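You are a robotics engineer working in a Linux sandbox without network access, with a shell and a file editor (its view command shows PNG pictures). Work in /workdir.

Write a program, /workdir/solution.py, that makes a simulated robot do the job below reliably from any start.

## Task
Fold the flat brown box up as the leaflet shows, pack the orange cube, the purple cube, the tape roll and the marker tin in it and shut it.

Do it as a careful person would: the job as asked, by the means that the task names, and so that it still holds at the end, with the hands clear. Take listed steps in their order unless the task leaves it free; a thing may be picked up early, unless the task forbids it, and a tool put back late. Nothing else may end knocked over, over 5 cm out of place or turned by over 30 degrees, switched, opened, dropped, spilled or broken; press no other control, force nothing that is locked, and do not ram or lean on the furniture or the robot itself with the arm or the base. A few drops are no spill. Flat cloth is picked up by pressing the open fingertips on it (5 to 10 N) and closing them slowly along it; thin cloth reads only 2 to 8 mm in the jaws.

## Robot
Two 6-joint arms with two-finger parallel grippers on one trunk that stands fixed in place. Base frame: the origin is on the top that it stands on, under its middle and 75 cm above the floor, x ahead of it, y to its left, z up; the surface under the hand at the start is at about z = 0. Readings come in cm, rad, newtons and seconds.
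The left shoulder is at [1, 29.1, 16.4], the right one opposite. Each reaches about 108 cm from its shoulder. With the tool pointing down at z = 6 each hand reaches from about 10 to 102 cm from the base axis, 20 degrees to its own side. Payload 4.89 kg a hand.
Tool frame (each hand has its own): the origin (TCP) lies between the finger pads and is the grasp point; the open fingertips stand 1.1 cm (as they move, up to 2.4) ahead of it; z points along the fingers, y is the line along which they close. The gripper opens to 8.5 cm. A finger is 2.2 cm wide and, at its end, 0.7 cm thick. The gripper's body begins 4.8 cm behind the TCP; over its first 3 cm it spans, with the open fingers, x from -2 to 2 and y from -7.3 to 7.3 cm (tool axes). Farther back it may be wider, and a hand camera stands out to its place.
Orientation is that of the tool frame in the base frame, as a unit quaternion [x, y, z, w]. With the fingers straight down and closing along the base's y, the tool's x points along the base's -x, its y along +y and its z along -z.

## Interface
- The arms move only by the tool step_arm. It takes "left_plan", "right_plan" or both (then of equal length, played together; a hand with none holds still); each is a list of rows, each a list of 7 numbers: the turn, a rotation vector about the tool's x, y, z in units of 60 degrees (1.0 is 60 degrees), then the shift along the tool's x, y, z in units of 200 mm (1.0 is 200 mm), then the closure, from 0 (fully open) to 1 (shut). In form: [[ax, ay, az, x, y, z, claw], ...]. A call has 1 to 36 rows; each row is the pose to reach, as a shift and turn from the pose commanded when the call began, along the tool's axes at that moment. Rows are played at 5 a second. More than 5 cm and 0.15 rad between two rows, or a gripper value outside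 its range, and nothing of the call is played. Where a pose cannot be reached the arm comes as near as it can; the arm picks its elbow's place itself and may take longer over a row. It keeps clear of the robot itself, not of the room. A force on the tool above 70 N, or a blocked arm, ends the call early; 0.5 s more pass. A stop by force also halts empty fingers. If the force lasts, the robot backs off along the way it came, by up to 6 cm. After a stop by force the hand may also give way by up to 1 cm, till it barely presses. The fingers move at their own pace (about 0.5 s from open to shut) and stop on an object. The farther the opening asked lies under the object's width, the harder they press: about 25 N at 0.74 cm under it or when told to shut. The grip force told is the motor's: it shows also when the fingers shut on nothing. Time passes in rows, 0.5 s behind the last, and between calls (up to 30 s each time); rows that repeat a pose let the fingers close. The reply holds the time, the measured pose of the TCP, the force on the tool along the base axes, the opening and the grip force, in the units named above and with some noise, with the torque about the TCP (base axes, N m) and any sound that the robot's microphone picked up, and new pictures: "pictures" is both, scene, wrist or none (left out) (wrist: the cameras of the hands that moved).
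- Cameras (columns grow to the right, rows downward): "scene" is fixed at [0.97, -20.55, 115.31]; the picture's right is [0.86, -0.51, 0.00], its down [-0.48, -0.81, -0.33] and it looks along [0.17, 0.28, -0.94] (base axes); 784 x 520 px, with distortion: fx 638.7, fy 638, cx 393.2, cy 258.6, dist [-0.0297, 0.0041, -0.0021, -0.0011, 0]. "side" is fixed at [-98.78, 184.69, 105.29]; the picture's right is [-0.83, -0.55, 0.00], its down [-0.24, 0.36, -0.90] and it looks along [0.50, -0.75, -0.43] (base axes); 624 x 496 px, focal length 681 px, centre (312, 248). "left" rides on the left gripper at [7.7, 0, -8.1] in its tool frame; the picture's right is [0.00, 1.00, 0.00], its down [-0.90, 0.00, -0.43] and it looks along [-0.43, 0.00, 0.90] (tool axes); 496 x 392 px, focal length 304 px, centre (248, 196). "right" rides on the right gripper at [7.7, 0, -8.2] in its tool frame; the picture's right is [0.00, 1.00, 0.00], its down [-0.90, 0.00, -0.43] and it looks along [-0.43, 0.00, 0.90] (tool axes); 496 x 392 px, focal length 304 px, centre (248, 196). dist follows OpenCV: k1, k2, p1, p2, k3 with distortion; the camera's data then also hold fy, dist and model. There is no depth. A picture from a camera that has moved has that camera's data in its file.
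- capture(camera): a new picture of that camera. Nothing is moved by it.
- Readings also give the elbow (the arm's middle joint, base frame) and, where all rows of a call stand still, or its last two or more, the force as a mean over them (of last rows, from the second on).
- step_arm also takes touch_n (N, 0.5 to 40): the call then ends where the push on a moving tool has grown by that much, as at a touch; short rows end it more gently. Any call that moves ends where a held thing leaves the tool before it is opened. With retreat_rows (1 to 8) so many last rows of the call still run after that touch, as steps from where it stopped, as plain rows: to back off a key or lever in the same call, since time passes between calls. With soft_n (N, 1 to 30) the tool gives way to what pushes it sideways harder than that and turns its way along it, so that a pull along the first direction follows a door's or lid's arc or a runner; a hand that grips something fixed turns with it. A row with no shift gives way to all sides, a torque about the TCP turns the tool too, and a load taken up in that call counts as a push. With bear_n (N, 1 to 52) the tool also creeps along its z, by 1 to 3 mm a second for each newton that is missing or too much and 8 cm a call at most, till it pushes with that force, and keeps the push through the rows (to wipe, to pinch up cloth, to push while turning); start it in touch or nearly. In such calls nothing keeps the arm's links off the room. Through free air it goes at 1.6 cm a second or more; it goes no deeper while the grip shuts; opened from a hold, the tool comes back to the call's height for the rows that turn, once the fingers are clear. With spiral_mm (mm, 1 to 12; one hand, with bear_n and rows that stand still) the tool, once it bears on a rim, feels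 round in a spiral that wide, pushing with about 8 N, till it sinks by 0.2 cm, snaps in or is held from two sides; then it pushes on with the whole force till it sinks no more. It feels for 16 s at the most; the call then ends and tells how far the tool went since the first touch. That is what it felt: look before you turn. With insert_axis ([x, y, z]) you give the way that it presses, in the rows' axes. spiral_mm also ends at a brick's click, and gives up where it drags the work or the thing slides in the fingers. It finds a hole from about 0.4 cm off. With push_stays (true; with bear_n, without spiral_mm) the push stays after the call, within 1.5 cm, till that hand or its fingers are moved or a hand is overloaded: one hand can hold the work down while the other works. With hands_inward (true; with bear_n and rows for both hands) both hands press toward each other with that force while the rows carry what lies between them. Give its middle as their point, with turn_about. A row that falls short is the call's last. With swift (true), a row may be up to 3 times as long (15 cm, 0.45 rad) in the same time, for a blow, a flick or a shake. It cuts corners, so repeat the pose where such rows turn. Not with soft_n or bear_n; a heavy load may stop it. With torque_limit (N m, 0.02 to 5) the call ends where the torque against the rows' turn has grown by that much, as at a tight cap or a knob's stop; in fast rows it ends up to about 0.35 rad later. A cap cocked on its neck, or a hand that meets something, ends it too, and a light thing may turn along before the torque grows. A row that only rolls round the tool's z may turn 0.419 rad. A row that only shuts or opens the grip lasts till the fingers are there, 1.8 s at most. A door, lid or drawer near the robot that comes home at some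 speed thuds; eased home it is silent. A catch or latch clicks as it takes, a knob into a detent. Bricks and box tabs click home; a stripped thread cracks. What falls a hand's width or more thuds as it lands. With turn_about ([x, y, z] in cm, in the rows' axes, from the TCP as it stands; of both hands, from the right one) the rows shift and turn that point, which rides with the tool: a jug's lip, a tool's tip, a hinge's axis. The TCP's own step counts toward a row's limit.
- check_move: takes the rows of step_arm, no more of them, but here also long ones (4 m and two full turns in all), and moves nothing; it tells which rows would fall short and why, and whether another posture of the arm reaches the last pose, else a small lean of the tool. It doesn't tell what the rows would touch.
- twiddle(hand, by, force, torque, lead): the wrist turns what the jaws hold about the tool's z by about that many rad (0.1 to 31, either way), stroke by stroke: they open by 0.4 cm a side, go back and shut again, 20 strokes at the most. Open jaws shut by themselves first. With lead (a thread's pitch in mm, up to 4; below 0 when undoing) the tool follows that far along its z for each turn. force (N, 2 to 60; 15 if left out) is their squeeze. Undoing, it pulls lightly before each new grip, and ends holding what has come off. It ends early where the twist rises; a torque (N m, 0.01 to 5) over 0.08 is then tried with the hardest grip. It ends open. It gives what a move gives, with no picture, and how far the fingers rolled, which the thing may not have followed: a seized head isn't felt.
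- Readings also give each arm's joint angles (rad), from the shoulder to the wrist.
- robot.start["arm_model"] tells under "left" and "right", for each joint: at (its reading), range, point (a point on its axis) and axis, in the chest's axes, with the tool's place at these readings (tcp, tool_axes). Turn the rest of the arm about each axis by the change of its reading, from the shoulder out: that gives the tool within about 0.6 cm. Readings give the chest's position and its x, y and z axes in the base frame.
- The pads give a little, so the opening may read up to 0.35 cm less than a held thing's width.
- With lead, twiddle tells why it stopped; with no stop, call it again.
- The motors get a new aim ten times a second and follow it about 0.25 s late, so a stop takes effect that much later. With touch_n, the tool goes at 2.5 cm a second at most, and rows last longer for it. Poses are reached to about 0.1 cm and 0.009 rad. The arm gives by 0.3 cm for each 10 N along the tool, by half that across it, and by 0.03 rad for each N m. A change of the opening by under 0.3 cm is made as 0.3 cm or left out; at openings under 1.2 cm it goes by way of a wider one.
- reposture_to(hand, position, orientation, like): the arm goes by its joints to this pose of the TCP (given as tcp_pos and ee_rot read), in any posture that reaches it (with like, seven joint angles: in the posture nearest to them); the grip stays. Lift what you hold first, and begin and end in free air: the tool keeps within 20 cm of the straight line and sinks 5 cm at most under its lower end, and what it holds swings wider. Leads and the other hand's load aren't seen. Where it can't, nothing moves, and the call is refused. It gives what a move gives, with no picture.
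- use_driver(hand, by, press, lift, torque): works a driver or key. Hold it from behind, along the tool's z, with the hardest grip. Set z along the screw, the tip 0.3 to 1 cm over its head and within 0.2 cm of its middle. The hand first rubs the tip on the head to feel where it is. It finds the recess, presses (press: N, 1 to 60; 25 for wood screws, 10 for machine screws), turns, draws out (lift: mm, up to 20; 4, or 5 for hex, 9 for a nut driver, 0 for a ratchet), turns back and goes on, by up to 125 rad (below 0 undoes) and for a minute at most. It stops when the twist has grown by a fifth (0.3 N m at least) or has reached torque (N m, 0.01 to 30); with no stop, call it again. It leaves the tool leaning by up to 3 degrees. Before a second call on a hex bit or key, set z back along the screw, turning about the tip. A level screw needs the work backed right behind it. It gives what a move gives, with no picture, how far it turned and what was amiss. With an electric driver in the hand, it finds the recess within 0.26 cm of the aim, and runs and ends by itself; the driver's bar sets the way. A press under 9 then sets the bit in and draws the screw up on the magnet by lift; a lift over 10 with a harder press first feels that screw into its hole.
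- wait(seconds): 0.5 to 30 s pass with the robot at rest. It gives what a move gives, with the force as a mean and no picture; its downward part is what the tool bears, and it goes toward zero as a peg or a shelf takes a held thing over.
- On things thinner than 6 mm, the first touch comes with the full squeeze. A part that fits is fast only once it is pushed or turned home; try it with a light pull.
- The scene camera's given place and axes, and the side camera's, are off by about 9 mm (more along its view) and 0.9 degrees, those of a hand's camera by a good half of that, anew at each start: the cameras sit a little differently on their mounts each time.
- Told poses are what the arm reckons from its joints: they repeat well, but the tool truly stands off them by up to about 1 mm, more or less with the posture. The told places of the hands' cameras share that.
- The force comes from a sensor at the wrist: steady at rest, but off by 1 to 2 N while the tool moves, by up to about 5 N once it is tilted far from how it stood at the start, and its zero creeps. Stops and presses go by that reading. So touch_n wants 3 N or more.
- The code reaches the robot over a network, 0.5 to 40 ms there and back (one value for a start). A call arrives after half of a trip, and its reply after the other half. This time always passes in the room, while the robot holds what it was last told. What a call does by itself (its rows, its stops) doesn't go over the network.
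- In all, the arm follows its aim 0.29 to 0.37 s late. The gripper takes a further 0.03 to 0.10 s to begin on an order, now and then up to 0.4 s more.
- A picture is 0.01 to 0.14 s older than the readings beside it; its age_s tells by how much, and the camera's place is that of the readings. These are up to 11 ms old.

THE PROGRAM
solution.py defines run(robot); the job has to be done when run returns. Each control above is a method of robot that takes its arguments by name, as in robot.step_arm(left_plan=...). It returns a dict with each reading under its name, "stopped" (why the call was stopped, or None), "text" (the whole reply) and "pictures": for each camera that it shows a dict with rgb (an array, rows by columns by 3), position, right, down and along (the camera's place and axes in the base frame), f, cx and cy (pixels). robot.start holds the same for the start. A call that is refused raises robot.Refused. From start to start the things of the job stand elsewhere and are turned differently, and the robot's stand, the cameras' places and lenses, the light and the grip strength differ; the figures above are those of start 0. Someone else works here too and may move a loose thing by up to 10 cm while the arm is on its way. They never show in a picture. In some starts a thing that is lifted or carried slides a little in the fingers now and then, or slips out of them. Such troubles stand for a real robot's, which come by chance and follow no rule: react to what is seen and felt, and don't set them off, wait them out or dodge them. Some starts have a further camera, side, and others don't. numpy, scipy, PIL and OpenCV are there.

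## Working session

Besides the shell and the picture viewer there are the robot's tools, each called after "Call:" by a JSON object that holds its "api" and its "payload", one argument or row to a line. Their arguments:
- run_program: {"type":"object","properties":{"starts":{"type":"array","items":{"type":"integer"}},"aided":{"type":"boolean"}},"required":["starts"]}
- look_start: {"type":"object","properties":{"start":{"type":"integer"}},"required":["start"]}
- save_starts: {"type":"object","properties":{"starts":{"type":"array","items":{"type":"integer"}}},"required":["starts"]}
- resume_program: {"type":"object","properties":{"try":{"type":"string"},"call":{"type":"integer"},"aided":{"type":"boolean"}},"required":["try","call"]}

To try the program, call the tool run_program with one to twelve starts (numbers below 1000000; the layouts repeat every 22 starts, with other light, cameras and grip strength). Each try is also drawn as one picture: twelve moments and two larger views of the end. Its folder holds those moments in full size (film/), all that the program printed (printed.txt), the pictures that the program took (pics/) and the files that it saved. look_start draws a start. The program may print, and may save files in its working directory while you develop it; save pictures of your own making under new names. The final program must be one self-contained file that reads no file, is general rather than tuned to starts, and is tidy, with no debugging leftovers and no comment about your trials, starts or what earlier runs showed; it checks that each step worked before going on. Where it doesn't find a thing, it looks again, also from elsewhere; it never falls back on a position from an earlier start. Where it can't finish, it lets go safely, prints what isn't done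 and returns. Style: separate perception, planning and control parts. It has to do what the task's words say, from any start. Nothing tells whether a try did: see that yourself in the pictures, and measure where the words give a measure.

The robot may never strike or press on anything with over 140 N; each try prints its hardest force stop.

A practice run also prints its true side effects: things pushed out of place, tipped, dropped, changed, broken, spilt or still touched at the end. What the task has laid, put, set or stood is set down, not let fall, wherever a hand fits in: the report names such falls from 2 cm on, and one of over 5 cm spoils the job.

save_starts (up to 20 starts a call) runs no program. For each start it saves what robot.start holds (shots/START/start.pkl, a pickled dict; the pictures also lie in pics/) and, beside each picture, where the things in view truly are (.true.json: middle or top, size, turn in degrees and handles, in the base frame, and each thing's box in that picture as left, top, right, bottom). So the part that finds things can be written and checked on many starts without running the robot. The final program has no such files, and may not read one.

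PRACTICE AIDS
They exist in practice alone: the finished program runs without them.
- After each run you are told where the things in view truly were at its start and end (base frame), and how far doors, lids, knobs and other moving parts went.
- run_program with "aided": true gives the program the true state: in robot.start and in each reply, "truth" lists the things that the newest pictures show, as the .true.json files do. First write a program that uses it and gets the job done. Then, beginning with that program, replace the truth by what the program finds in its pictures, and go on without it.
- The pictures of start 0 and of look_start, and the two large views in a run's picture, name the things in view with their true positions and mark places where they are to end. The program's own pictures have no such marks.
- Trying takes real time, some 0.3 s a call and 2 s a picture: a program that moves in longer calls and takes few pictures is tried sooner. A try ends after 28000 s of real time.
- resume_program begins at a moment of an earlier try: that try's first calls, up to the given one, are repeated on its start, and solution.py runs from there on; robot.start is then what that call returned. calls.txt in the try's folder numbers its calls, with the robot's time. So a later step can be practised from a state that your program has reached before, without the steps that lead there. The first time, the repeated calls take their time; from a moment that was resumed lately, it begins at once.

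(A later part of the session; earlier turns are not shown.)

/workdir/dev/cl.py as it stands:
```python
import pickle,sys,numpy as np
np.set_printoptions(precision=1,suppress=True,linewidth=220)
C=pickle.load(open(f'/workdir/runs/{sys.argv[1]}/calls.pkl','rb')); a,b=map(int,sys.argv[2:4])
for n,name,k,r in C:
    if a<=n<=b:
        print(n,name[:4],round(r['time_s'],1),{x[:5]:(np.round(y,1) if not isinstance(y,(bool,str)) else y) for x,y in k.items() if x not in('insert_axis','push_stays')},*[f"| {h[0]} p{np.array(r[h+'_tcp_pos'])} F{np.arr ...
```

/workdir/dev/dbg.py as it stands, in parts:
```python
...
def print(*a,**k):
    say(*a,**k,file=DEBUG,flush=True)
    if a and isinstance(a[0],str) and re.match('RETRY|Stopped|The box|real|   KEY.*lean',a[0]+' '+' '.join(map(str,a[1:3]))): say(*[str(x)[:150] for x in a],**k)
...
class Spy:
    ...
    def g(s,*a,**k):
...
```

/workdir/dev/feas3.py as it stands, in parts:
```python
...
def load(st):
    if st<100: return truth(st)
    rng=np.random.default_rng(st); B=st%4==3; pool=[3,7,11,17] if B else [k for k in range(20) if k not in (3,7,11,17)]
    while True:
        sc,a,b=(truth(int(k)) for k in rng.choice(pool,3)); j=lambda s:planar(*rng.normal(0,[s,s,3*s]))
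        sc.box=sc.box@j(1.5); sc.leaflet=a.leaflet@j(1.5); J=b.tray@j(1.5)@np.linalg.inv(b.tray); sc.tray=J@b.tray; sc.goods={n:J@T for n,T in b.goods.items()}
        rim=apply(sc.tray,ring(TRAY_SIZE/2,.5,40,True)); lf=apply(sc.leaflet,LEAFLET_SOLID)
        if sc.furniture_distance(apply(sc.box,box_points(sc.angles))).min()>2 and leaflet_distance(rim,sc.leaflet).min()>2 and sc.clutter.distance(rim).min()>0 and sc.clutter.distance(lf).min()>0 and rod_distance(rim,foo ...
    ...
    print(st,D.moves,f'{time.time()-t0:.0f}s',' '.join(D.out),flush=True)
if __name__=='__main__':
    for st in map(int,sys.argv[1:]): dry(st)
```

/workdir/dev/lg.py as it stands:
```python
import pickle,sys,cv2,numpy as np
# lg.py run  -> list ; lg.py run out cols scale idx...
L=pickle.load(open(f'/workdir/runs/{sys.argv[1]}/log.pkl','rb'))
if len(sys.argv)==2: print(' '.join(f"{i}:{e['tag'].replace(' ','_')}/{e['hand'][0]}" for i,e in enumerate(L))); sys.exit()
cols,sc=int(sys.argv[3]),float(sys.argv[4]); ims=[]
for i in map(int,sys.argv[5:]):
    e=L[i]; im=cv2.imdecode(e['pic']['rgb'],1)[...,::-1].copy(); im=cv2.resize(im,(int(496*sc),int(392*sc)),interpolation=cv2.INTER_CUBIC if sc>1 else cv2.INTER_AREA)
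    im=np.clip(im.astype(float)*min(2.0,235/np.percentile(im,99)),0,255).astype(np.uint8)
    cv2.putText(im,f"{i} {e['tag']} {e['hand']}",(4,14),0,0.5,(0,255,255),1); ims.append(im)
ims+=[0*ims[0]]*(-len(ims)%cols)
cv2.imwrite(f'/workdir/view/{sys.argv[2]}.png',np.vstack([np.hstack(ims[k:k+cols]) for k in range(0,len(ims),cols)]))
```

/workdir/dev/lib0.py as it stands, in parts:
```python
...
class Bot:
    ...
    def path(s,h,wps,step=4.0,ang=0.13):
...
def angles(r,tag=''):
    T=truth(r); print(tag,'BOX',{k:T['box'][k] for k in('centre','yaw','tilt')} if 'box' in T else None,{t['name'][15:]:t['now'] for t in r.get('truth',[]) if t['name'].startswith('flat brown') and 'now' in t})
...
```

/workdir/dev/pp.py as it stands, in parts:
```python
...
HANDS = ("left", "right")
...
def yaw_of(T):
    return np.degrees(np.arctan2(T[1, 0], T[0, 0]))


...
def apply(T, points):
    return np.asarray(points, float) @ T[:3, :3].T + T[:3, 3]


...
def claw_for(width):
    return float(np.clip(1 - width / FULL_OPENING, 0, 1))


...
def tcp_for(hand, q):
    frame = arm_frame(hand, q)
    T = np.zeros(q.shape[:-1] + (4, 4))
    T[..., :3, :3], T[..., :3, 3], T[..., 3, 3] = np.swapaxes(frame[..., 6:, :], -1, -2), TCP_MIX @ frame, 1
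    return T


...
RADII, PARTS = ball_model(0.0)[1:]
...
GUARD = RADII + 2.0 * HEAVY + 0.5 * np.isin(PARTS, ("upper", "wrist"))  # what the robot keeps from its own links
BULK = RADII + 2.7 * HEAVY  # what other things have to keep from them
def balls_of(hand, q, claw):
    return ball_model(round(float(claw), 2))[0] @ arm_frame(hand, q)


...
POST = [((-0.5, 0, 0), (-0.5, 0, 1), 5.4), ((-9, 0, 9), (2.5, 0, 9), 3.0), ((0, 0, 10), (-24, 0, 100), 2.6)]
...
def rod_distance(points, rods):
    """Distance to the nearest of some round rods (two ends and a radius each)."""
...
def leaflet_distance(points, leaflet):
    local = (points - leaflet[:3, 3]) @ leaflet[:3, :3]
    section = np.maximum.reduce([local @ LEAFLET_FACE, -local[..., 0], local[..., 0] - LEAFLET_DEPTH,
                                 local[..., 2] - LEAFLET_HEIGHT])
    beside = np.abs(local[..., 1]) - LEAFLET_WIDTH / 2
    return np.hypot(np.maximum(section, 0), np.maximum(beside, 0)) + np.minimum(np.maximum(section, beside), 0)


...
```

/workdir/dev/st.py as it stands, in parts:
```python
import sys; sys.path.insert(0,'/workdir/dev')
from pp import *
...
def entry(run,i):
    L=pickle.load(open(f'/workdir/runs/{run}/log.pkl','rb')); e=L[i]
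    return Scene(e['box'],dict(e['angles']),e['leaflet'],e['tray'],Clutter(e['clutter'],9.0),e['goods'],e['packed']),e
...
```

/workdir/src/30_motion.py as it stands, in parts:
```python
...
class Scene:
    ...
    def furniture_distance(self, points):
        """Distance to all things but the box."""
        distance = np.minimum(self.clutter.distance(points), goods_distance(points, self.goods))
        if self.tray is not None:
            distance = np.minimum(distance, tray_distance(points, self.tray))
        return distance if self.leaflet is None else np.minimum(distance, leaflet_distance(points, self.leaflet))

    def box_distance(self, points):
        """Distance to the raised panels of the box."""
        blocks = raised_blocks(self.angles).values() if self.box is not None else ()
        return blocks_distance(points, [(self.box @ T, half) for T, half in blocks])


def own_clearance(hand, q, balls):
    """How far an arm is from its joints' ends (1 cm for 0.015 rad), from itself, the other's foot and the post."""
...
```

```bash
cd /workdir && cat > dev/g1.py <<'E'
import sys; sys.path.insert(0,'/workdir/dev')
from st import *
def rep(L,R,cl=(1,1)):
    L,R=np.array(L),np.array(R); a,b=balls_of('left',L,cl[0]),balls_of('right',R,cl[1])
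    d=np.linalg.norm(a[:,None]-b,axis=-1); g=d-GUARD[:,None]-GUARD; i,j=np.unravel_index(g.argmin(),g.shape)
    print('pair',g.min().round(1),(d-RADII[:,None]-RADII)[i,j].round(1),PARTS[i],i,a[i],PARTS[j],j,b[j],'tcp',tcp_for('left',L)[:3,3],tcp_for('right',R)[:3,3])
    for h,q,bb in (('left',L,a),('right',R,b)):
        r=rod_distance(bb[6:],POST)-RADII[6:]; k=r.argmin(); print('   ',h,'post',r.min().round(1),PARTS[6+k],bb[6+k],'own',own_clearance(h,q,bb).round(1))
if __name__=='__main__':
  rep([1.52,-0.35,2.48,2.13,1.56,-0.84],[1.27,0.07,1.48,1.66,1.49,0.03])
  rep([1.72,-0.5,1.47,2.63,1.64,-1.43],[1.27,0.07,1.48,1.66,1.49,0.03])
  rep([1.03,-0.02,1.76,1.74,1.31,-1.58],[-1.22,-0.52,2.28,1.61,1.74,1.18])
  rep([1.97,-0.35,2.2,1.62,1.82,0.19],[1.83,-0.05,2.34,2.97,1.99,2.62])
  rep([1.97,-0.39,1.86,1.26,1.81,0.18],[1.83,-0.06,2.34,2.95,1.99,2.62])
  rep([1.96,-0.46,1.73,1.14,1.86,0.41],[1.77,-0.03,2.28,2.83,1.93,2.42])
E
OMP_NUM_THREADS=1 python3 dev/g1.py; sed -n 10,24p runs/106_start3/debug.txt | cut -c1-200; sed -n 198,218p runs/106_start15/debug.txt | cut -c1-200; python3 dev/cl.py 106_start0 164 168;  python3 dev/cl.py 106_start3 38 44; grep -h "KEY" runs/106_*/debug.txt | grep -v "out of reach" | cut -c1-150 | awk '{$1="";$2="";print}' | sort | uniq -c | sort -rn | head -20
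```

```text
pair 2.8 3.3 wrist 25 [ 8.25 23.43 35.53] pad 47 [ 7.12 15.14 35.42] tcp [-6.19 12.69 11.33] [ 7.56 14.84 36.73]
    left post 4.8 hand [-2.6   9.14 17.89] own 4.3
    right post 10.9 hand [ 5.32  5.95 44.97] own 10.4
pair 13.7 14.7 wrist 25 [ 5.51 29.98 75.86] wrist 33 [ 8.73 11.48 62.69] tcp [-10.82   9.02  87.97] [ 7.56 14.84 36.73]
    left post 8.5 pad [-10.99   7.64  87.69] own 8.0
    right post 10.9 hand [ 5.32  5.95 44.97] own 10.4
pair 2.3 5.3 wrist 34 [18.23 -6.4  48.43] upper 13 [ 12.47 -19.53  49.38] tcp [13.77 -9.08 28.91] [ 22.9  -61.06  20.83]
    left post 14.8 hand [12.69 -3.9  35.27] own 13.6
    right post 16.3 elbow [  1.09 -21.31  53.28] own 11.4
pair 8.1 8.1 hand 40 [-15.18  15.    28.43] hand 38 [-17.56   3.82  31.83] tcp [-11.54  19.55  20.41] [-10.     4.49  22.12]
    left post 12.4 wrist [-19.49  16.05  43.01] own 11.0
    right post -1.1 hand [-8.01  1.96 29.75] own -1.6
pair 12.0 12.0 hand 40 [-15.37  15.01  42.71] hand 38 [-17.51   3.65  31.88] tcp [-11.84  19.44  34.57] [-9.93  4.23 22.18]
    left post 10.8 wrist [-19.41  16.25  57.36] own 10.3
    right post -1.3 hand [-7.96  1.76 29.83] own -1.8
pair 17.0 17.0 pad 53 [-9.64 20.9  40.38] hand 38 [-17.12   5.85  29.77] tcp [-9.68 20.89 41.8 ] [-8.69  6.05 20.79]
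    left post 12.7 hand [-12.53  17.13  50.52] own 9.8
    right post -0.8 hand [-8.13 -1.5  27.19] own -1.3
   pattern marker tin 1.0
   view right 0.76 0
   pattern orange cube 1.0
   view left 0.68 0
   view left 0.61 0
   KEY 40 right hand out of reach, approached as far as the arm can row 7 (row 7: the arm would meet the other arm; short by 0.5 cm and 0.035 rad)
STOP out of reach [ 1.03 -0.02  1.76  1.74  1.31 -1.58] [-1.22 -0.52  2.28  1.61  1.74  1.18]
   KEY 41 right hand out of reach, approached as far as the arm can row 1 (row 1: the arm would meet the other arm; short by 1.1 cm and 0.105 rad)
STOP out of reach [ 1.03 -0.02  1.76  1.74  1.31 -1.58] [-1.22 -0.51  2.28  1.61  1.75  1.18]
   KEY 42 right hand out of reach, approached as far as the arm can row 1 (row 1: the arm would meet the other arm; short by 2.3 cm and 0.105 rad)
STOP out of reach [ 1.03 -0.02  1.76  1.74  1.31 -1.58] [-1.22 -0.51  2.28  1.61  1.75  1.18]
   view right 0.59 1
   view right 0.64 0
   pattern leaflet 0.91
   survey fit 0.97 0.94 905.0
   held [ 0.1 17.3 18.4] F [ 0.9 -1.5  0.9] w 0.82 call 330
      T held err=(-0.2, -0.1, 0, 0) flap=172.0 lid=26.6
wing left wing 1.2 0.3 t 813
       10 1.3 0.82 4.2       22 2.9 0.92 7.3       33 6.6 1.16 7.9       44 12.9 1.25 5.8       56 15.2 1.25 6.0       72 8.0 0.92 5.4       90 0.0 0.82 7.4       144 0.0 0.82 4.7   wing push 4.3
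   wing [-6.7 14.  18.7] F [-5.9 -0.9 -0.9] w 0.0 call 344
      T wing Lwing=134.7 RBE=85.1 back=41.1 err=(-0.2, -0.8, 0, 0) lid=37.2
   KEY 346 right hand out of reach, approached as far as the arm can row 8 (row 8: the arm would meet the robot's body; short by 0.9 cm and 0.0 rad)
STOP out of reach [ 1.97 -0.35  2.2   1.62  1.82  0.19] [ 1.83 -0.05  2.34  2.97  1.99  2.62]
RETRY the right hand did not reach its pose
   KEY 350 right hand out of reach, approached as far as the arm can row 1 (row 1: the arm would meet the robot's body; short by 1.2 cm and 0.0 rad)
STOP out of reach [ 1.97 -0.39  1.86  1.26  1.81  0.18] [ 1.83 -0.06  2.34  2.95  1.99  2.62]
   view left 0.81 0
   fit 1.0 0.97 126.0 {'back': 43, 'lid': 21, 'flap': 104}
     = find_box True call 352 log 63 ([5.0, 15.4], 75)
      T find_box Lwing=78.9 back=43.2 err=(0.1, -0.2, 0, 0) flap=104.1 lid=21.4
  move to [16.  1.] 10.0 for right wing 2.2
   KEY 353 right hand out of reach, approached as far as the arm can row 3 (row 3: the arm would meet the robot's body; short by 1.4 cm and 0.122 rad)
STOP out of reach [ 1.96 -0.46  1.73  1.14  1.86  0.41] [ 1.77 -0.03  2.28  2.83  1.93  2.42]
   confirm 0.99 0.97 34.5 0.23 0.1
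      T confirm_box err=(-0.1, -0.1, 0, 0)
   view right 0.81 0
164 step 427.1 {} | l p[-11.3  15.7  64.2] F[-2.5  1.5  2.6] w0.0 g19.7 | r p[ 4.6 14.1 35.1] F[ 0.2  0.5 -0.5] w0.0 g19.3  
165 step 431.9 {} | l p[-6.2 12.7 11.4] F[-0.3 -0.4 -0.8] w0.0 g20.0 | r p[ 4.6 14.1 35.1] F[ 0.   0.5 -0.3] w0.0 g19.2  
166 step 433.3 {} | l p[-6.2 12.7 11.4] F[-0.4 -0.6 -1. ] w0.0 g19.9 | r p[ 7.2 14.7 36.6] F[-0.1  0.7 -0.6] w0.0 g19.5  
167 step 434.3 {} | l p[-6.2 12.7 11.4] F[-0.3 -0.5 -0.8] w0.0 g19.5 | r p[ 7.2 14.7 36.6] F[-0.1  0.7 -0.5] w0.0 g19.3  
168 step 436.3 {} | l p[-6.2 12.7 11.4] F[-0.3 -0.4 -0.8] w0.0 g20.1 | r p[ 7.2 14.7 36.6] F[-0.1  1.  -0.4] w0.0 g19.6  
38 step 96.0 {} | l p[13.6 -9.  29. ] F[-0.1 -0.1 -0.4] w8.51 g0.0 | r p[ 13.8 -69.6  27.5] F[-0.3 -0.4  0.2] w8.51 g0.1  
40 step 98.2 {} | l p[13.6 -9.  29. ] F[-0.2 -0.3 -0.3] w8.51 g0.0 | r p[ 22.8 -61.1  20.7] F[ 0.   0.2 -0.1] w8.51 g0.1  
41 step 99.3 {} | l p[13.6 -9.  29. ] F[-0.1 -0.1 -0.4] w8.51 g0.1 | r p[ 22.8 -61.1  20.7] F[0.  0.1 0.7] w8.51 g0.0  
42 step 100.3 {} | l p[13.6 -9.  29. ] F[-0.1 -0.2 -0.4] w8.51 g0.0 | r p[ 22.8 -61.1  20.7] F[-0.1  0.1  0.6] w8.51 g0.0  
43 step 102.5 {} | l p[13.6 -9.  29. ] F[-0.2 -0.2 -0.2] w8.51 g0.1 | r p[ 31.6 -70.9  37.6] F[ 0.4  0.6 -0.3] w8.51 g0.1  
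44 step 108.2 {} | l p[13.6 -9.  29. ] F[ 0.  -0.2 -0.4] w8.51 g0.0 | r p[ 12.1 -22.2  20.6] F[-0.4  0.2 -0.9] w8.51 g0.0  
     57   hardest press of base, trunk or arm so far 80 N
     11   heard click, click
      2   the left forearm leant on something, up to 6 N
      2   the left forearm leant on something, up to 5 N
      2   heard thud
      1   the right wrist leant on something, up to 88 N
      1   the left upper arm leant on something, up to 16 N
      1   the left forearm leant on something, up to 4 N
      1   the left forearm leant on something, up to 17 N
      1   the left forearm leant on something, up to 16 N
      1   the left forearm leant on something, up to 12 N
```

```bash
cd /workdir && sed -n 168,300p runs/106_start8/debug.txt | grep -v "pattern\|edge" | cut -c1-190
```

```text
plan right wing left 2.9 1.3 off 2 z [-0.3 -0.2 -0.9] t 686
   confirm 0.99 0.99 84.0 0.06 0.2
      T confirm_box err=(0.1, -0.0, 0, 0)
   press [-9.5 -1.3 39.1] [-4.3  0.2 40.7] [-0.01 -0.01  0.  ]
   pin [-5.  -4.   0.4] [-0.1  0.1 -1. ] [-4.3  0.2 40.7]
   bears True [-0.   -0.01  0.45]
   on [ 2.  30.7  1.1] F [-0.1  1.7  1.3] w 6.51 call 288
      T on err=(0.1, -0.0, 0, 0) flap=79.6
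   ridden [ 2.1  3.4 17.1] F [ 0.7 -0.7  1.2] w 6.49 call 290
      T ridden err=(0.1, -0.0, 0, 0) flap=58.0 lid=111.5
   press [ 0.4 -1.2 27.4] [-0.6  0.9 24.6] [ 0.01 -0.01  0.  ]
STOP stopped in row 5 (left hand): the held thing left the tool; the commanded pose is now the measured one [ 0.6  -0.03  2.01  1.75  1.3  -2.31] [ 0.36 -0.1   2.58  2.35  1.42 -1.49]
   grip 0.88 21.3
   pull 0.0 [-1.2  6.3  4.2] 1.28
   pull 0.25 [ 0.8  6.3 -1.2] 1.28
   pull 0.5 [ 1.3  5.4 -3.8] 1.24
   back up [ 2.   9.7 20.5] F [ 3.2  4.8 -4.7] w 1.2 call 308
      T back up LBE=90.1 err=(0.0, 0.2, 0, 1) flap=170.5 lid=-4.1
   held [ 2.  17.1 18.5] F [-0.2 -1.7  0.9] w 0.88 call 312
      T held err=(-0.0, -0.3, -1, 0) lid=26.1
  move to [ 45. -17.] 85.0 for left wing 2.1
wing left wing 2.1 2.1 t 784
       10 1.3 0.88 2.6       22 2.9 0.92 4.8       33 5.0 1.01 7.4       44 7.4 1.11 8.5       56 10.0 1.15 10.0       72 5.8 0.97 8.4       90 0.0 0.88 7.7       155 0.0 0.84 5.6   wing [-7
      T wing LBE=86.0 Lwing=143.3 RBE=86.0 back=46.4 err=(-0.4, -0.5, -1, 0) lid=29.6
   deeper False 0.84 9.4
   wing push 9.1
   wing [-7.1 15.1 18.5] F [-8.2 -5.4  1.4] w 0.0 call 330
      T wing Lwing=148.6 err=(-0.0, -0.5, 1, 0)
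RETRY there is no place with room for the right wing
   view left 0.81 0
   fit 1.0 0.97 125.0 {'back': 44, 'lid': 19, 'flap': 110}
     = find_box True call 337 log 60 ([44.6, -16.9], 85)
      T find_box Lwing=88.8 back=43.0 err=(-0.0, -0.1, 0, 0) flap=104.1 lid=20.6
plan right wing right 2.1 1.5 off 0 z [ 0.  -0.2 -1. ] t 859
   confirm 0.93 0.99 109.5 0.04 0.3
      T confirm_box err=(-0.1, -0.1, 0, 0)
   KEY 342 the left forearm leant on something, up to 5 N 
   KEY 343 the left forearm leant on something, up to 17 N 
   KEY 344 the left forearm leant on something, up to 16 N 
   KEY 345 the left forearm leant on something, up to 12 N 
   press [-7.6  8.3 41.3] [-4.3  1.  41.4] [0.01 0.01 0.  ]
   pin [-0.2 -3.1  0.6] [ 0.3  0.3 -0.9] [-4.3  1.  41.4]
   KEY 346 the left forearm leant on something, up to 4 N 
   bears False [-0.   -0.6  -0.15]
   on [-0.  18.6 19.2] F [-0.6 -0.1  0.2] w 6.4 call 350
      T on err=(-0.1, 0.0, 0, 0)
   ridden [-0.   9.4 23.7] F [-0.5 -0.4 -0.1] w 6.4 call 352
      T ridden back=56.9 err=(-0.1, 0.0, 0, 0) lid=34.6
   KEY 354 the left forearm leant on something, up to 5 N 
   press [ 2.1 -3.3 25.2] [ 0.7 -2.  23.9] [0. 0. 0.]
   grip 0.53 26.1
   height [ 1.16 -0.14  2.22] [-0.5  0.3  3.6]
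   pull 0.0 [-1.9  1.4 -2.3] 0.8
   back up [-0.   9.4 22.3] F [-0.3  1.3 -6.4] w 0.76 call 368
      T back up back=78.9 err=(-0.1, 0.0, 0, 0) flap=163.2 lid=15.0
   held [ 0.  17.6 20.4] F [-0.6 -1.2 -0.4] w 0.48 call 372
      T held err=(-0.2, -0.1, 0, 0) flap=172.0 lid=32.2
wing right wing 2.2 1.6 t 937
       10 1.3 0.53 4.5       22 3.9 0.67 5.6       33 8.9 0.97 6.4       44 16.8 1.15 6.4       56 21.4 1.2 7.7       72 11.8 0.84 6.8       90 0.0 0.48 7.4       144 0.0 0.48 5.4   wing pus
   wing [ 7.  14.2 18.6] F [ 3.  -1.9  1.5] w 0.0 call 385
      T wing Rwing=139.8 back=38.5 err=(0.9, 0.2, 0, 2) lid=37.6
   view right 0.76 0
   fit 1.0 0.95 133.5 {'back': 31, 'lid': 30, 'flap': 104}
     = find_box True call 391 log 68 ([44.8, -17.3], 84)
      T find_box LBE=83.5 RBE=83.5 Rwing=82.1 back=30.1 err=(-0.1, -0.3, 0, 0) flap=104.2 lid=31.8
pack orange cube right 2.2 1.5 t 978
   took orange cube 3.4 26.1 [ 0.  -0.2  1.1]
   KEY 400 heard thud
   SOUND 400 heard: thud
STOP stopped in row 17 (right hand): the held thing left the tool; the commanded pose is now the measured one [ 0.56 -0.01  1.94  1.95  1.21 -1.92] [0.32 0.04 2.13 2.21 1.77 1.24]
RETRY the right hand's move ended early (stopped in row 17 (right hand): the held thing left the tool; the commanded pose is now the measured one)
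   view right 0.84 0
pack purple cube left 2.3 2.3 t 1012
   took purple cube 3.4 25.8 [-0.1 -1.7  0.5]
   confirm 0.99 0.99 60.5 0.14 0.1
      T confirm_box err=(-0.2, -0.2, 0, 0)
   put purple cube [3.77 3.75 0.43] 3.4 [-0.5 -1.3  0.7]
  move to [ 40. -17.] 85.0 for tape roll 1.6
   confirm 1.0 0.91 27.0 0.03 0.3
      T confirm_box err=(-0.1, -0.2, 0, 0)
   view left 0.78 0
   fit 1.0 0.95 128.0 {}
     = find_box True call 427 log 75 ([39.9, -17.1], 85)
      T find_box err=(-0.1, -0.1, 0, 0)
pack tape roll left 1.6 1.6 t 1064
   took tape roll 5.08 26.2 [ 0.1 -1.6  0.5]
   confirm 1.0 0.94 25.0 0.15 0.0
      T confirm_box err=(0.0, -0.0, 0, 0)
   put tape roll [-3.84 -3.52  0.26] 5.08 [-0.7 -1.1  0.7]
pack marker tin left 2.4 1.6 t 1097
RETRY the left hand has no free way to its work
   view right 0.83 0
pack marker tin left 2.4 1.6 t 1126
   took marker tin 4.87 25.9 [-0.5 -1.1 -0.2]
   confirm 0.07 0.72 20.5 0.07 0.0
     = confirm_box False call 453 log 81 ([39.8, -17.0], 85)
      T confirm_box back=13.2 err=(-1.7, 6.6, -6, 0) lid=20.4
   view right 0.55 0
   fit 1.0 0.95 113.0 {}
     = find_box True call 455 log 82 ([46.5, -15.2], 91)
      T find_box err=(-0.1, -0.1, 0, 0)
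   put marker tin [ 3.98 -3.82  0.45] 4.87 [-0.7 -1.2  0.8]
   view left 0.85 0
  move to [ 38. -18.] 50.0 for shut 1.5
   confirm 1.0 0.75 27.5 0.04 0.0
      T confirm_box err=(-0.1, -0.1, 0, 0)
   view left 0.78 0
   fit 1.0 0.9 125.0 {}
     = find_box True call 474 log 86 ([37.9, -17.9], 50)
      T find_box err=(-0.1, -0.2, 0, 0)
plan shut left 1.5 0.9 off 6.0 z [-0.3 -0.3 -0.9] t 1194
   confirm 0.54 0.36 114.5 0.4 1.3
     = confirm_box False call 478 log 88 ([37.9, -17.9], 50)
      T confirm_box Rwing=76.7 err=(0.1, 0.4, 3, 0) lid=14.9
   view right 0.78 0
   fit 0.83 0.83 107.5 {}
     = find_box True call 480 log 89 ([37.9, -18.3], 47)
      T find_box back=5.4 err=(-0.2, 0.1, 0, 0)
plan shut left 1.5 0.6 off 6.0 z [-0.3 -0.4 -0.9] t 1209
   confirm 0.5 0.3 130.0 0.21 1.1
```

```bash
cd /workdir && sed -n 214,262p runs/106_start15/debug.txt | grep -v "pattern\|edge" | cut -c1-190
```

```text
   KEY 353 right hand out of reach, approached as far as the arm can row 3 (row 3: the arm would meet the robot's body; short by 1.4 cm and 0.122 rad)
STOP out of reach [ 1.96 -0.46  1.73  1.14  1.86  0.41] [ 1.77 -0.03  2.28  2.83  1.93  2.42]
   confirm 0.99 0.97 34.5 0.23 0.1
      T confirm_box err=(-0.1, -0.1, 0, 0)
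   view right 0.81 0
   fit 0.99 0.97 112.0 {}
     = find_box True call 363 log 65 ([16.0, 1.2], 10)
      T find_box err=(0.1, 0.0, 0, 0) inner=98.1 lid=17.2 rim=81.0
plan right wing left 2.2 1.3 off 0 z [ 0.3 -0.2 -0.9] t 935
   confirm 0.99 0.99 84.0 0.1 0.1
      T confirm_box err=(0.1, -0.0, 0, 0)
   press [-6.4 -9.9 41.3] [-2.6 -1.8 39.1] [-0.01 -0.01  0.01]
   pin [ 0.1 -5.4  0.3] [ 0.  0. -1.] [-2.6 -1.8 39.1]
   bears False [ 0.   -0.6  -0.15]
   on [-0.  18.4 19.3] F [2.  1.1 0.3] w 6.47 call 376
      T on err=(0.0, -0.0, 0, 0) lid=22.0
   ridden [-0.   9.5 23.6] F [2.5 0.3 0.2] w 6.47 call 378
      T ridden err=(0.0, -0.0, 0, 0) lid=35.0
   press [ 0.2 -2.  25.2] [-0.3  1.2 24.4] [ 0.   -0.01  0.  ]
   grip 0.56 26.3
   height [ 0.23 -1.14  2.24] [1.3 0.3 3.1]
   pull 0.0 [-0.2  3.5 -0.8] 0.89
   back up [-0.   9.4 22.3] F [ 0.5  2.4 -4.1] w 0.89 call 394
      T back up err=(0.0, 0.1, 0, 0) flap=164.3 lid=12.0
   held [-0.  17.5 20.3] F [ 1.6 -0.1  0.9] w 0.56 call 398
      T held err=(0.1, -0.0, 0, 0) flap=172.0 lid=33.2
RETRY there is no place with room for the right wing
   view left 0.24 2
   fit 1.0 0.96 97.5 {'back': 33, 'lid': 33, 'flap': 102}
     = find_box True call 406 log 72 ([16.0, 0.9], 10)
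      T find_box RBE=83.5 back=33.1 err=(0.2, -0.3, 0, 0) flap=104.2
plan right wing left 2.2 1.3 off 0 z [ 0.3 -0.2 -0.9] t 1026
   confirm 1.0 0.99 70.5 0.27 0.1
      T confirm_box err=(0.1, -0.0, 0, 0)
   press [-5.9 -9.3 38.6] [-2.8 -1.9 39. ] [-0.01 -0.01  0.  ]
   pin [ 0.  -5.4  0.3] [ 0.  0. -1.] [-2.8 -1.9 39. ]
   bears False [-0.   -0.6  -0.15]
   on [-0.  18.4 18.9] F [2.2 0.7 0.6] w 6.47 call 419
      T on err=(-0.0, -0.0, 0, 0)
   ridden [-0.  10.2 23. ] F [2.2 0.7 0.5] w 6.47 call 421
      T ridden err=(-0.0, -0.0, 0, 0) lid=46.4
   press [ 0.2  1.7 24.6] [ 1.  -1.8 25. ] [0.   0.01 0.  ]
   grip 0.53 26.9
   height [ 0.12 -1.    2.59] [1.2 1.4 2.9]
   pull 0.0 [-2.7  3.2 -1.7] 0.79
   back up [ 0.   9.3 22.6] F [-0.3  2.5 -5. ] w 0.79 call 437
      T back up err=(-0.0, -0.0, 0, 0) flap=163.0 lid=16.2
   held [ 0.  17.6 20.7] F [1.9 0.3 0.5] w 0.53 call 441
      T held err=(0.1, -0.1, 1, 0) flap=172.0 lid=33.5
```

```bash
cd /workdir && cat > dev/g2.py <<'E'
import sys; sys.path.insert(0,'/workdir/dev')
from st import *
run=sys.argv[1]; a,b,li=map(int,sys.argv[2:5])
sc,e=entry(run,li); print(e['call'],e['tag'],{k:round(v) for k,v in sc.angles.items()},sc.box[:2,3],yaw_of(sc.box))
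C=pickle.load(open(f'/workdir/runs/{run}/calls.pkl','rb'))
for n,name,k,r in C:
    if a<=n<=b:
        out=[]
        for h in HANDS:
            q=np.delete(r[h+'_joint angles'],2); bl=balls_of(h,q,claw_for(r[h+'_grip_width']))
            d=sc.box_distance(bl)-BULK; f=sc.furniture_distance(bl[3:])-RADII[3:]
            out.append(f"{h[0]} {np.array(r[h+'_tcp_pos']).round(0)} box {d.min():.1f} {PARTS[d.argmin()]} furn {f.min():.1f} {PARTS[3+f.argmin()]}{3+f.argmin()} {bl[3+f.argmin()].round(0)}")
        print(n,r['time_s'],*out)
E
OMP_NUM_THREADS=1 python3 dev/g2.py 106_start8 436 456 80; OMP_NUM_THREADS=1 python3 dev/g2.py 106_start8 338 356 61;  python3 dev/lg.py 106_start8 out 3 1 78 79 80 81 82 61
```

```text
447 take {'floor': 0, 'front': 90, 'rim': 90, 'inner': 90, 'back': 31, 'lid': 30, 'flap': 104, 'right side': 84, 'right front ear': 84, 'right back ear': 84, 'right wing': 77, 'left side': 84, 'left front ear': 84, 'left back ear': 84, 'left wing': 88} [ 39.84 -16.95] 84.63625418027493
437 1090.1 l [ 43. -21.   5.] box 2.1 link furn 3.8 wrist25 [48. -4. 29.] r [  3. -13.  44.] box 11.2 base furn 9.6 shoulder3 [ -1. -39.  16.]
438 1093.4 l [ 43. -21.   3.] box 1.1 link furn 2.8 wrist25 [48. -4. 27.] r [  3. -13.  44.] box 11.2 base furn 9.6 shoulder3 [ -1. -39.  16.]
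439 1094.9 l [ 43. -21.   3.] box 0.7 link furn 2.8 wrist25 [48. -4. 27.] r [  3. -13.  44.] box 11.2 base furn 9.6 shoulder3 [ -1. -39.  16.]
440 1096.6 l [ 43. -21.  12.] box 5.5 pad furn 7.4 wrist25 [48. -4. 36.] r [  3. -13.  44.] box 11.2 base furn 9.6 shoulder3 [ -1. -39.  16.]
442 1123.3 l [ 43. -21.  19.] box 12.0 pad furn 11.6 pad53 [ 40. -23.  18.] r [  3. -13.  44.] box 11.2 base furn 9.6 shoulder3 [ -1. -39.  16.]
443 1125.5 l [ 43. -21.  19.] box 12.0 pad furn 11.6 pad53 [ 40. -23.  18.] r [ 12. -16.  27.] box 7.1 pad furn 9.4 shoulder3 [  0. -38.  16.]
445 1128.0 l [ 43. -21.  19.] box 12.0 pad furn 11.6 pad53 [ 40. -23.  18.] r [ -3. -14.  44.] box 11.2 base furn 10.0 shoulder3 [ -1. -41.  16.]
446 1131.9 l [ 13. -24.  12.] box 0.7 hand furn 7.5 pad47 [ 13. -20.  12.] r [ -3. -14.  44.] box 11.2 base furn 10.0 shoulder3 [ -1. -41.  16.]
448 1133.3 l [ 13. -24.   7.] box -0.3 hand furn 3.1 pad47 [ 13. -20.   7.] r [ -3. -14.  44.] box 11.2 base furn 10.0 shoulder3 [ -1. -41.  16.]
449 1136.4 l [ 13. -24.   3.] box 1.6 wrist furn 0.6 pad47 [ 13. -20.   2.] r [ -3. -14.  44.] box 11.2 base furn 10.0 shoulder3 [ -1. -41.  16.]
450 1138.1 l [ 13. -24.   3.] box 1.7 wrist furn -0.7 pad47 [ 14. -21.   2.] r [ -3. -14.  44.] box 11.2 base furn 10.0 shoulder3 [ -1. -41.  16.]
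451 1140.2 l [ 13. -24.  12.] box 0.7 hand furn 6.6 pad47 [ 14. -21.  11.] r [ -3. -14.  44.] box 11.2 base furn 10.0 shoulder3 [ -1. -41.  16.]
452 1146.8 l [ 44. -14.  12.] box 5.5 pad furn 8.5 pad47 [ 42. -11.  11.] r [ -3. -14.  44.] box 11.2 base furn 10.0 shoulder3 [ -1. -41.  16.]
454 1150.2 l [ 44. -14.  12.] box 5.5 pad furn 8.5 pad47 [ 42. -11.  11.] r [ 26. -18.  34.] box 9.9 shoulder furn 9.1 shoulder4 [ -0. -32.  16.]
456 1151.8 l [ 50. -12.  12.] box 4.5 pad furn 5.0 wrist25 [49.  2. 35.] r [ 26. -18.  34.] box 9.9 shoulder furn 9.1 shoulder4 [ -0. -32.  16.]
340 confirm_box {'floor': 0, 'front': 90, 'rim': 90, 'inner': 90, 'back': 44, 'lid': 19, 'flap': 104, 'right side': 84, 'right front ear': 84, 'right back ear': 84, 'right wing': 0, 'left side': 84, 'left front ear': 84, 'left back ear': 84, 'left wing': 88} [ 44.61 -16.85] 84.94640354047478
338 864.1 l [ 48. -18.   9.] box 5.6 pad furn 6.7 fore23 [51. -4. 37.] r [ 31. -30.  30.] box 7.1 shoulder furn 8.0 shoulder5 [  7. -26.  16.]
339 867.8 l [ 48. -18.   9.] box 5.6 pad furn 6.7 fore23 [51. -4. 37.] r [ 22. -15.  29.] box 6.9 pad furn 9.2 shoulder3 [  1. -37.  16.]
342 869.7 l [ 48. -18.   3.] box 1.8 hand furn 2.5 fore23 [51. -4. 32.] r [ 22. -15.  29.] box 6.8 pad furn 9.2 shoulder3 [  1. -37.  16.]
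343 872.2 l [ 48. -18.   3.] box 1.5 hand furn 2.5 fore23 [51. -4. 32.] r [ 22. -15.  29.] box 6.8 pad furn 9.2 shoulder3 [  1. -37.  16.]
344 874.9 l [ 48. -18.   3.] box 1.3 hand furn 2.3 fore23 [51. -4. 31.] r [ 22. -15.  29.] box 6.8 pad furn 9.2 shoulder3 [  1. -37.  16.]
345 876.4 l [ 48. -18.   3.] box 1.3 hand furn 2.4 fore23 [51. -4. 31.] r [ 22. -15.  29.] box 6.8 pad furn 9.2 shoulder3 [  1. -37.  16.]
346 878.1 l [ 48. -18.   3.] box 1.3 hand furn 2.4 fore23 [51. -4. 31.] r [ 22. -15.  21.] box -0.5 pad furn 9.2 shoulder3 [  1. -37.  16.]
347 880.0 l [ 48. -18.   3.] box 1.3 hand furn 2.4 fore23 [51. -4. 31.] r [ 22. -15.  21.] box -1.1 pad furn 9.2 shoulder3 [  1. -37.  16.]
348 881.0 l [ 48. -18.   3.] box 1.3 hand furn 2.4 fore23 [51. -4. 31.] r [ 22. -15.  21.] box -1.1 pad furn 9.2 shoulder3 [  1. -37.  16.]
349 882.9 l [ 48. -18.   3.] box 1.3 hand furn 2.4 fore23 [51. -4. 31.] r [ 24. -15.  21.] box 0.1 pad furn 9.2 shoulder4 [ -1. -33.  16.]
350 886.4 l [ 48. -18.   3.] box 1.3 hand furn 2.4 fore23 [51. -4. 31.] r [ 26. -15.  21.] box -0.4 pad furn 9.1 shoulder4 [ -1. -33.  16.]
352 889.3 l [ 48. -18.   3.] box 1.3 hand furn 2.4 fore23 [51. -4. 31.] r [ 34. -16.  25.] box 3.8 link furn 8.8 shoulder5 [ -2. -28.  16.]
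354 892.1 l [ 48. -18.   3.] box 1.4 hand furn 2.4 fore23 [51. -4. 31.] r [ 34. -16.  25.] box 3.8 link furn 8.8 shoulder5 [ -2. -28.  16.]
355 893.6 l [ 48. -18.   3.] box 1.4 hand furn 2.3 fore23 [51. -4. 31.] r [ 34. -16.  25.] box 3.8 link furn 8.8 shoulder5 [ -2. -28.  16.]
356 895.7 l [ 48. -18.   3.] box 1.4 hand furn 2.3 fore23 [51. -4. 31.] r [ 33. -16.  25.] box 4.0 link furn 9.0 shoulder5 [ -3. -29.  16.]
```

View /workdir/view/out.png

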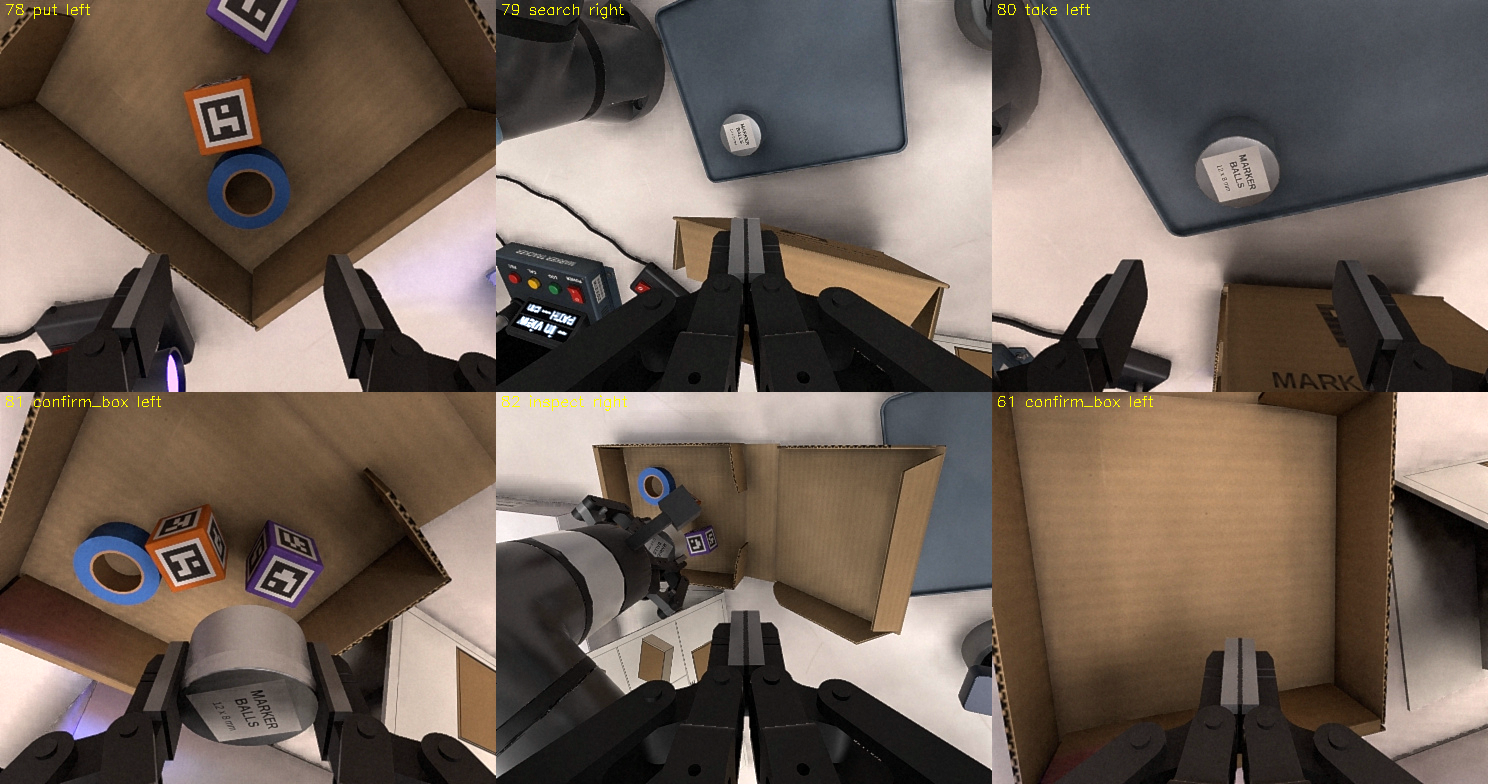

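```bash
cd /workdir && cat > dev/g3.py <<'E'
import sys; sys.path.insert(0,'/workdir/dev')
from st import *
L=pickle.load(open('/workdir/runs/106_start8/log.pkl','rb')); seen={}
for e in L:
    for t in e['truth'] or []:
        if not t['name'].startswith('flat brown'): seen.setdefault(t['name'],[]).append(t)
for n,v in seen.items(): print(n,[{k:x[k] for k in x if k in('centre','size','yaw','tilt','top')} for x in (v[0],v[-1])])
sc,e=entry('106_start8',61); print(sc.leaflet[:3,3],yaw_of(sc.leaflet))
C=pickle.load(open('/workdir/runs/106_start8/calls.pkl','rb'))
for n,name,k,r in C:
    if n==343:
        q=np.delete(r['left_joint angles'],2); bl=balls_of('left',q,1); print(q)
        for i in range(14,35): print(PARTS[i],bl[i],apply(np.linalg.inv(sc.leaflet),bl[i]),(leaflet_distance(bl[i],sc.leaflet)-RADII[i]).round(1))
E
OMP_NUM_THREADS=1 python3 dev/g3.py; ls runs/106_start8/film
```

```text
orange cube [{'centre': [1.5, -16.3, 2.1], 'size': [3.4, 3.4, 3.4], 'yaw': 23.0, 'tilt': 0}, {'centre': [30.7, -19.1, 2.0], 'size': [3.4, 3.4, 3.4], 'yaw': 78.0, 'tilt': 0}]
purple cube [{'centre': [10.6, -13.7, 2.1], 'size': [3.4, 3.4, 3.4], 'yaw': 11.0, 'tilt': 0}, {'centre': [34.4, -15.1, 2.0], 'size': [3.4, 3.4, 3.4], 'yaw': 35.0, 'tilt': 0}]
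marker tin [{'centre': [13.5, -23.8, 1.9], 'size': [4.9, 4.9, 2.9], 'yaw': 16.0, 'tilt': 0}, {'centre': [37.0, -21.8, 1.8], 'size': [4.9, 4.9, 2.9], 'yaw': -9.0, 'tilt': 0}]
flat box leaflet [{'centre': [47.3, 18.7, 13.3], 'size': [42.0, 19.3, 26.5], 'yaw': -84.0, 'tilt': 0}, {'centre': [47.8, 19.2, 13.3], 'size': [42.0, 19.3, 26.5], 'yaw': -82.0, 'tilt': 0}]
test lamp switch [{'centre': [41.7, -41.1, 3.0]}, {'centre': [41.7, -41.1, 3.0]}]
violet test lamp [{'centre': [43.6, -38.6, 4.2], 'size': [7.2, 12.2, 8.3], 'yaw': 142.0, 'tilt': 0}, {'centre': [43.6, -38.6, 4.2], 'size': [7.2, 12.2, 8.3], 'yaw': 142.0, 'tilt': 0}]
tracker power switch [{'centre': [44.5, -55.0, 5.1]}, {'centre': [44.5, -55.0, 5.1]}]
log key [{'centre': [44.5, -60.0, 4.8]}, {'centre': [44.5, -60.0, 4.8]}]
small white box [{'centre': [48.1, 55.1, 3.4], 'size': [6.8, 6.8, 6.8], 'yaw': -90.0, 'tilt': 0}, {'centre': [48.1, 55.1, 3.4], 'size': [6.8, 6.8, 6.8], 'yaw': -90.0, 'tilt': 0}]
tape roll [{'centre': [4.4, -26.4, 1.4], 'size': [5.2, 4.9, 1.9], 'yaw': 16.0, 'tilt': 0}, {'centre': [29.7, -24.1, 1.3], 'size': [5.2, 4.9, 1.9], 'yaw': 34.0, 'tilt': 0}]
calibration key [{'centre': [44.5, -65.0, 4.8]}, {'centre': [44.5, -65.0, 4.8]}]
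record key [{'centre': [44.5, -70.0, 4.8]}, {'centre': [44.5, -70.0, 4.8]}]
goods tray [{'centre': [7.6, -20.3, 0.7], 'size': [21.0, 24.0, 1.3], 'yaw': 16.0, 'tilt': 0}, {'centre': [7.6, -20.3, 0.7], 'size': [21.0, 24.0, 1.3], 'yaw': 16.0, 'tilt': 0}]
[38. 18.  0.] 5.0
[0.79 0.98 0.88 1.45 1.61 0.71]
elbow [29.1  15.29 40.18] [-9.11 -1.93 40.18] 22.3
elbow [24.85 11.05 40.18] [-13.71  -5.78  40.18] 26.3
elbow [20.6   6.82 40.18] [-18.31  -9.63  40.18] 30.2
fore [33.76 13.16 38.77] [-4.65 -4.45 38.77] 19.4
fore [36.66 10.25 37.56] [-2.01 -7.6  37.56] 16.5
fore [39.56  7.34 36.35] [  0.63 -10.76  36.35] 13.6
fore [42.47  4.43 35.14] [  3.27 -13.91  35.14] 10.7
fore [45.37  1.51 33.93] [  5.9  -17.07  33.93] 7.9
fore [48.27 -1.4  32.72] [  8.54 -20.22  32.72] 5.0
fore [51.17 -4.31 31.51] [ 11.18 -23.37  31.51] 2.5
fore [54.08 -7.22 30.3 ] [ 13.82 -26.53  30.3 ] 2.7
wrist [58.34 -8.66 29.11] [ 17.94 -28.33  29.11] 3.7
wrist [ 55.5  -11.49  29.11] [ 14.87 -30.9   29.11] 6.1
wrist [ 52.67 -14.31  29.11] [ 11.8  -33.47  29.11] 9.1
wrist [ 49.84 -17.14  29.11] [  8.73 -36.03  29.11] 12.5
wrist [ 47.28 -18.39  29.51] [  6.07 -37.06  29.51] 14.6
wrist [ 49.87 -20.99  27.91] [  8.42 -39.87  27.91] 15.9
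wrist [ 52.45 -23.58  26.31] [ 10.77 -42.69  26.31] 17.9
wrist [ 55.04 -26.18  24.71] [ 13.13 -45.5   24.71] 20.4
wrist [ 54.91 -26.15  26.94] [ 13.   -45.45  26.94] 20.5
wrist [ 53.37 -24.3   21.45] [ 11.62 -43.47  21.45] 18.4
00_0s.png
01_43s.png
02_91s.png
03_166s.png
04_242s.png
05_338s.png
06_465s.png
07_663s.png
08_868s.png
09_1074s.png
10_1258s.png
11_1465s.png
```

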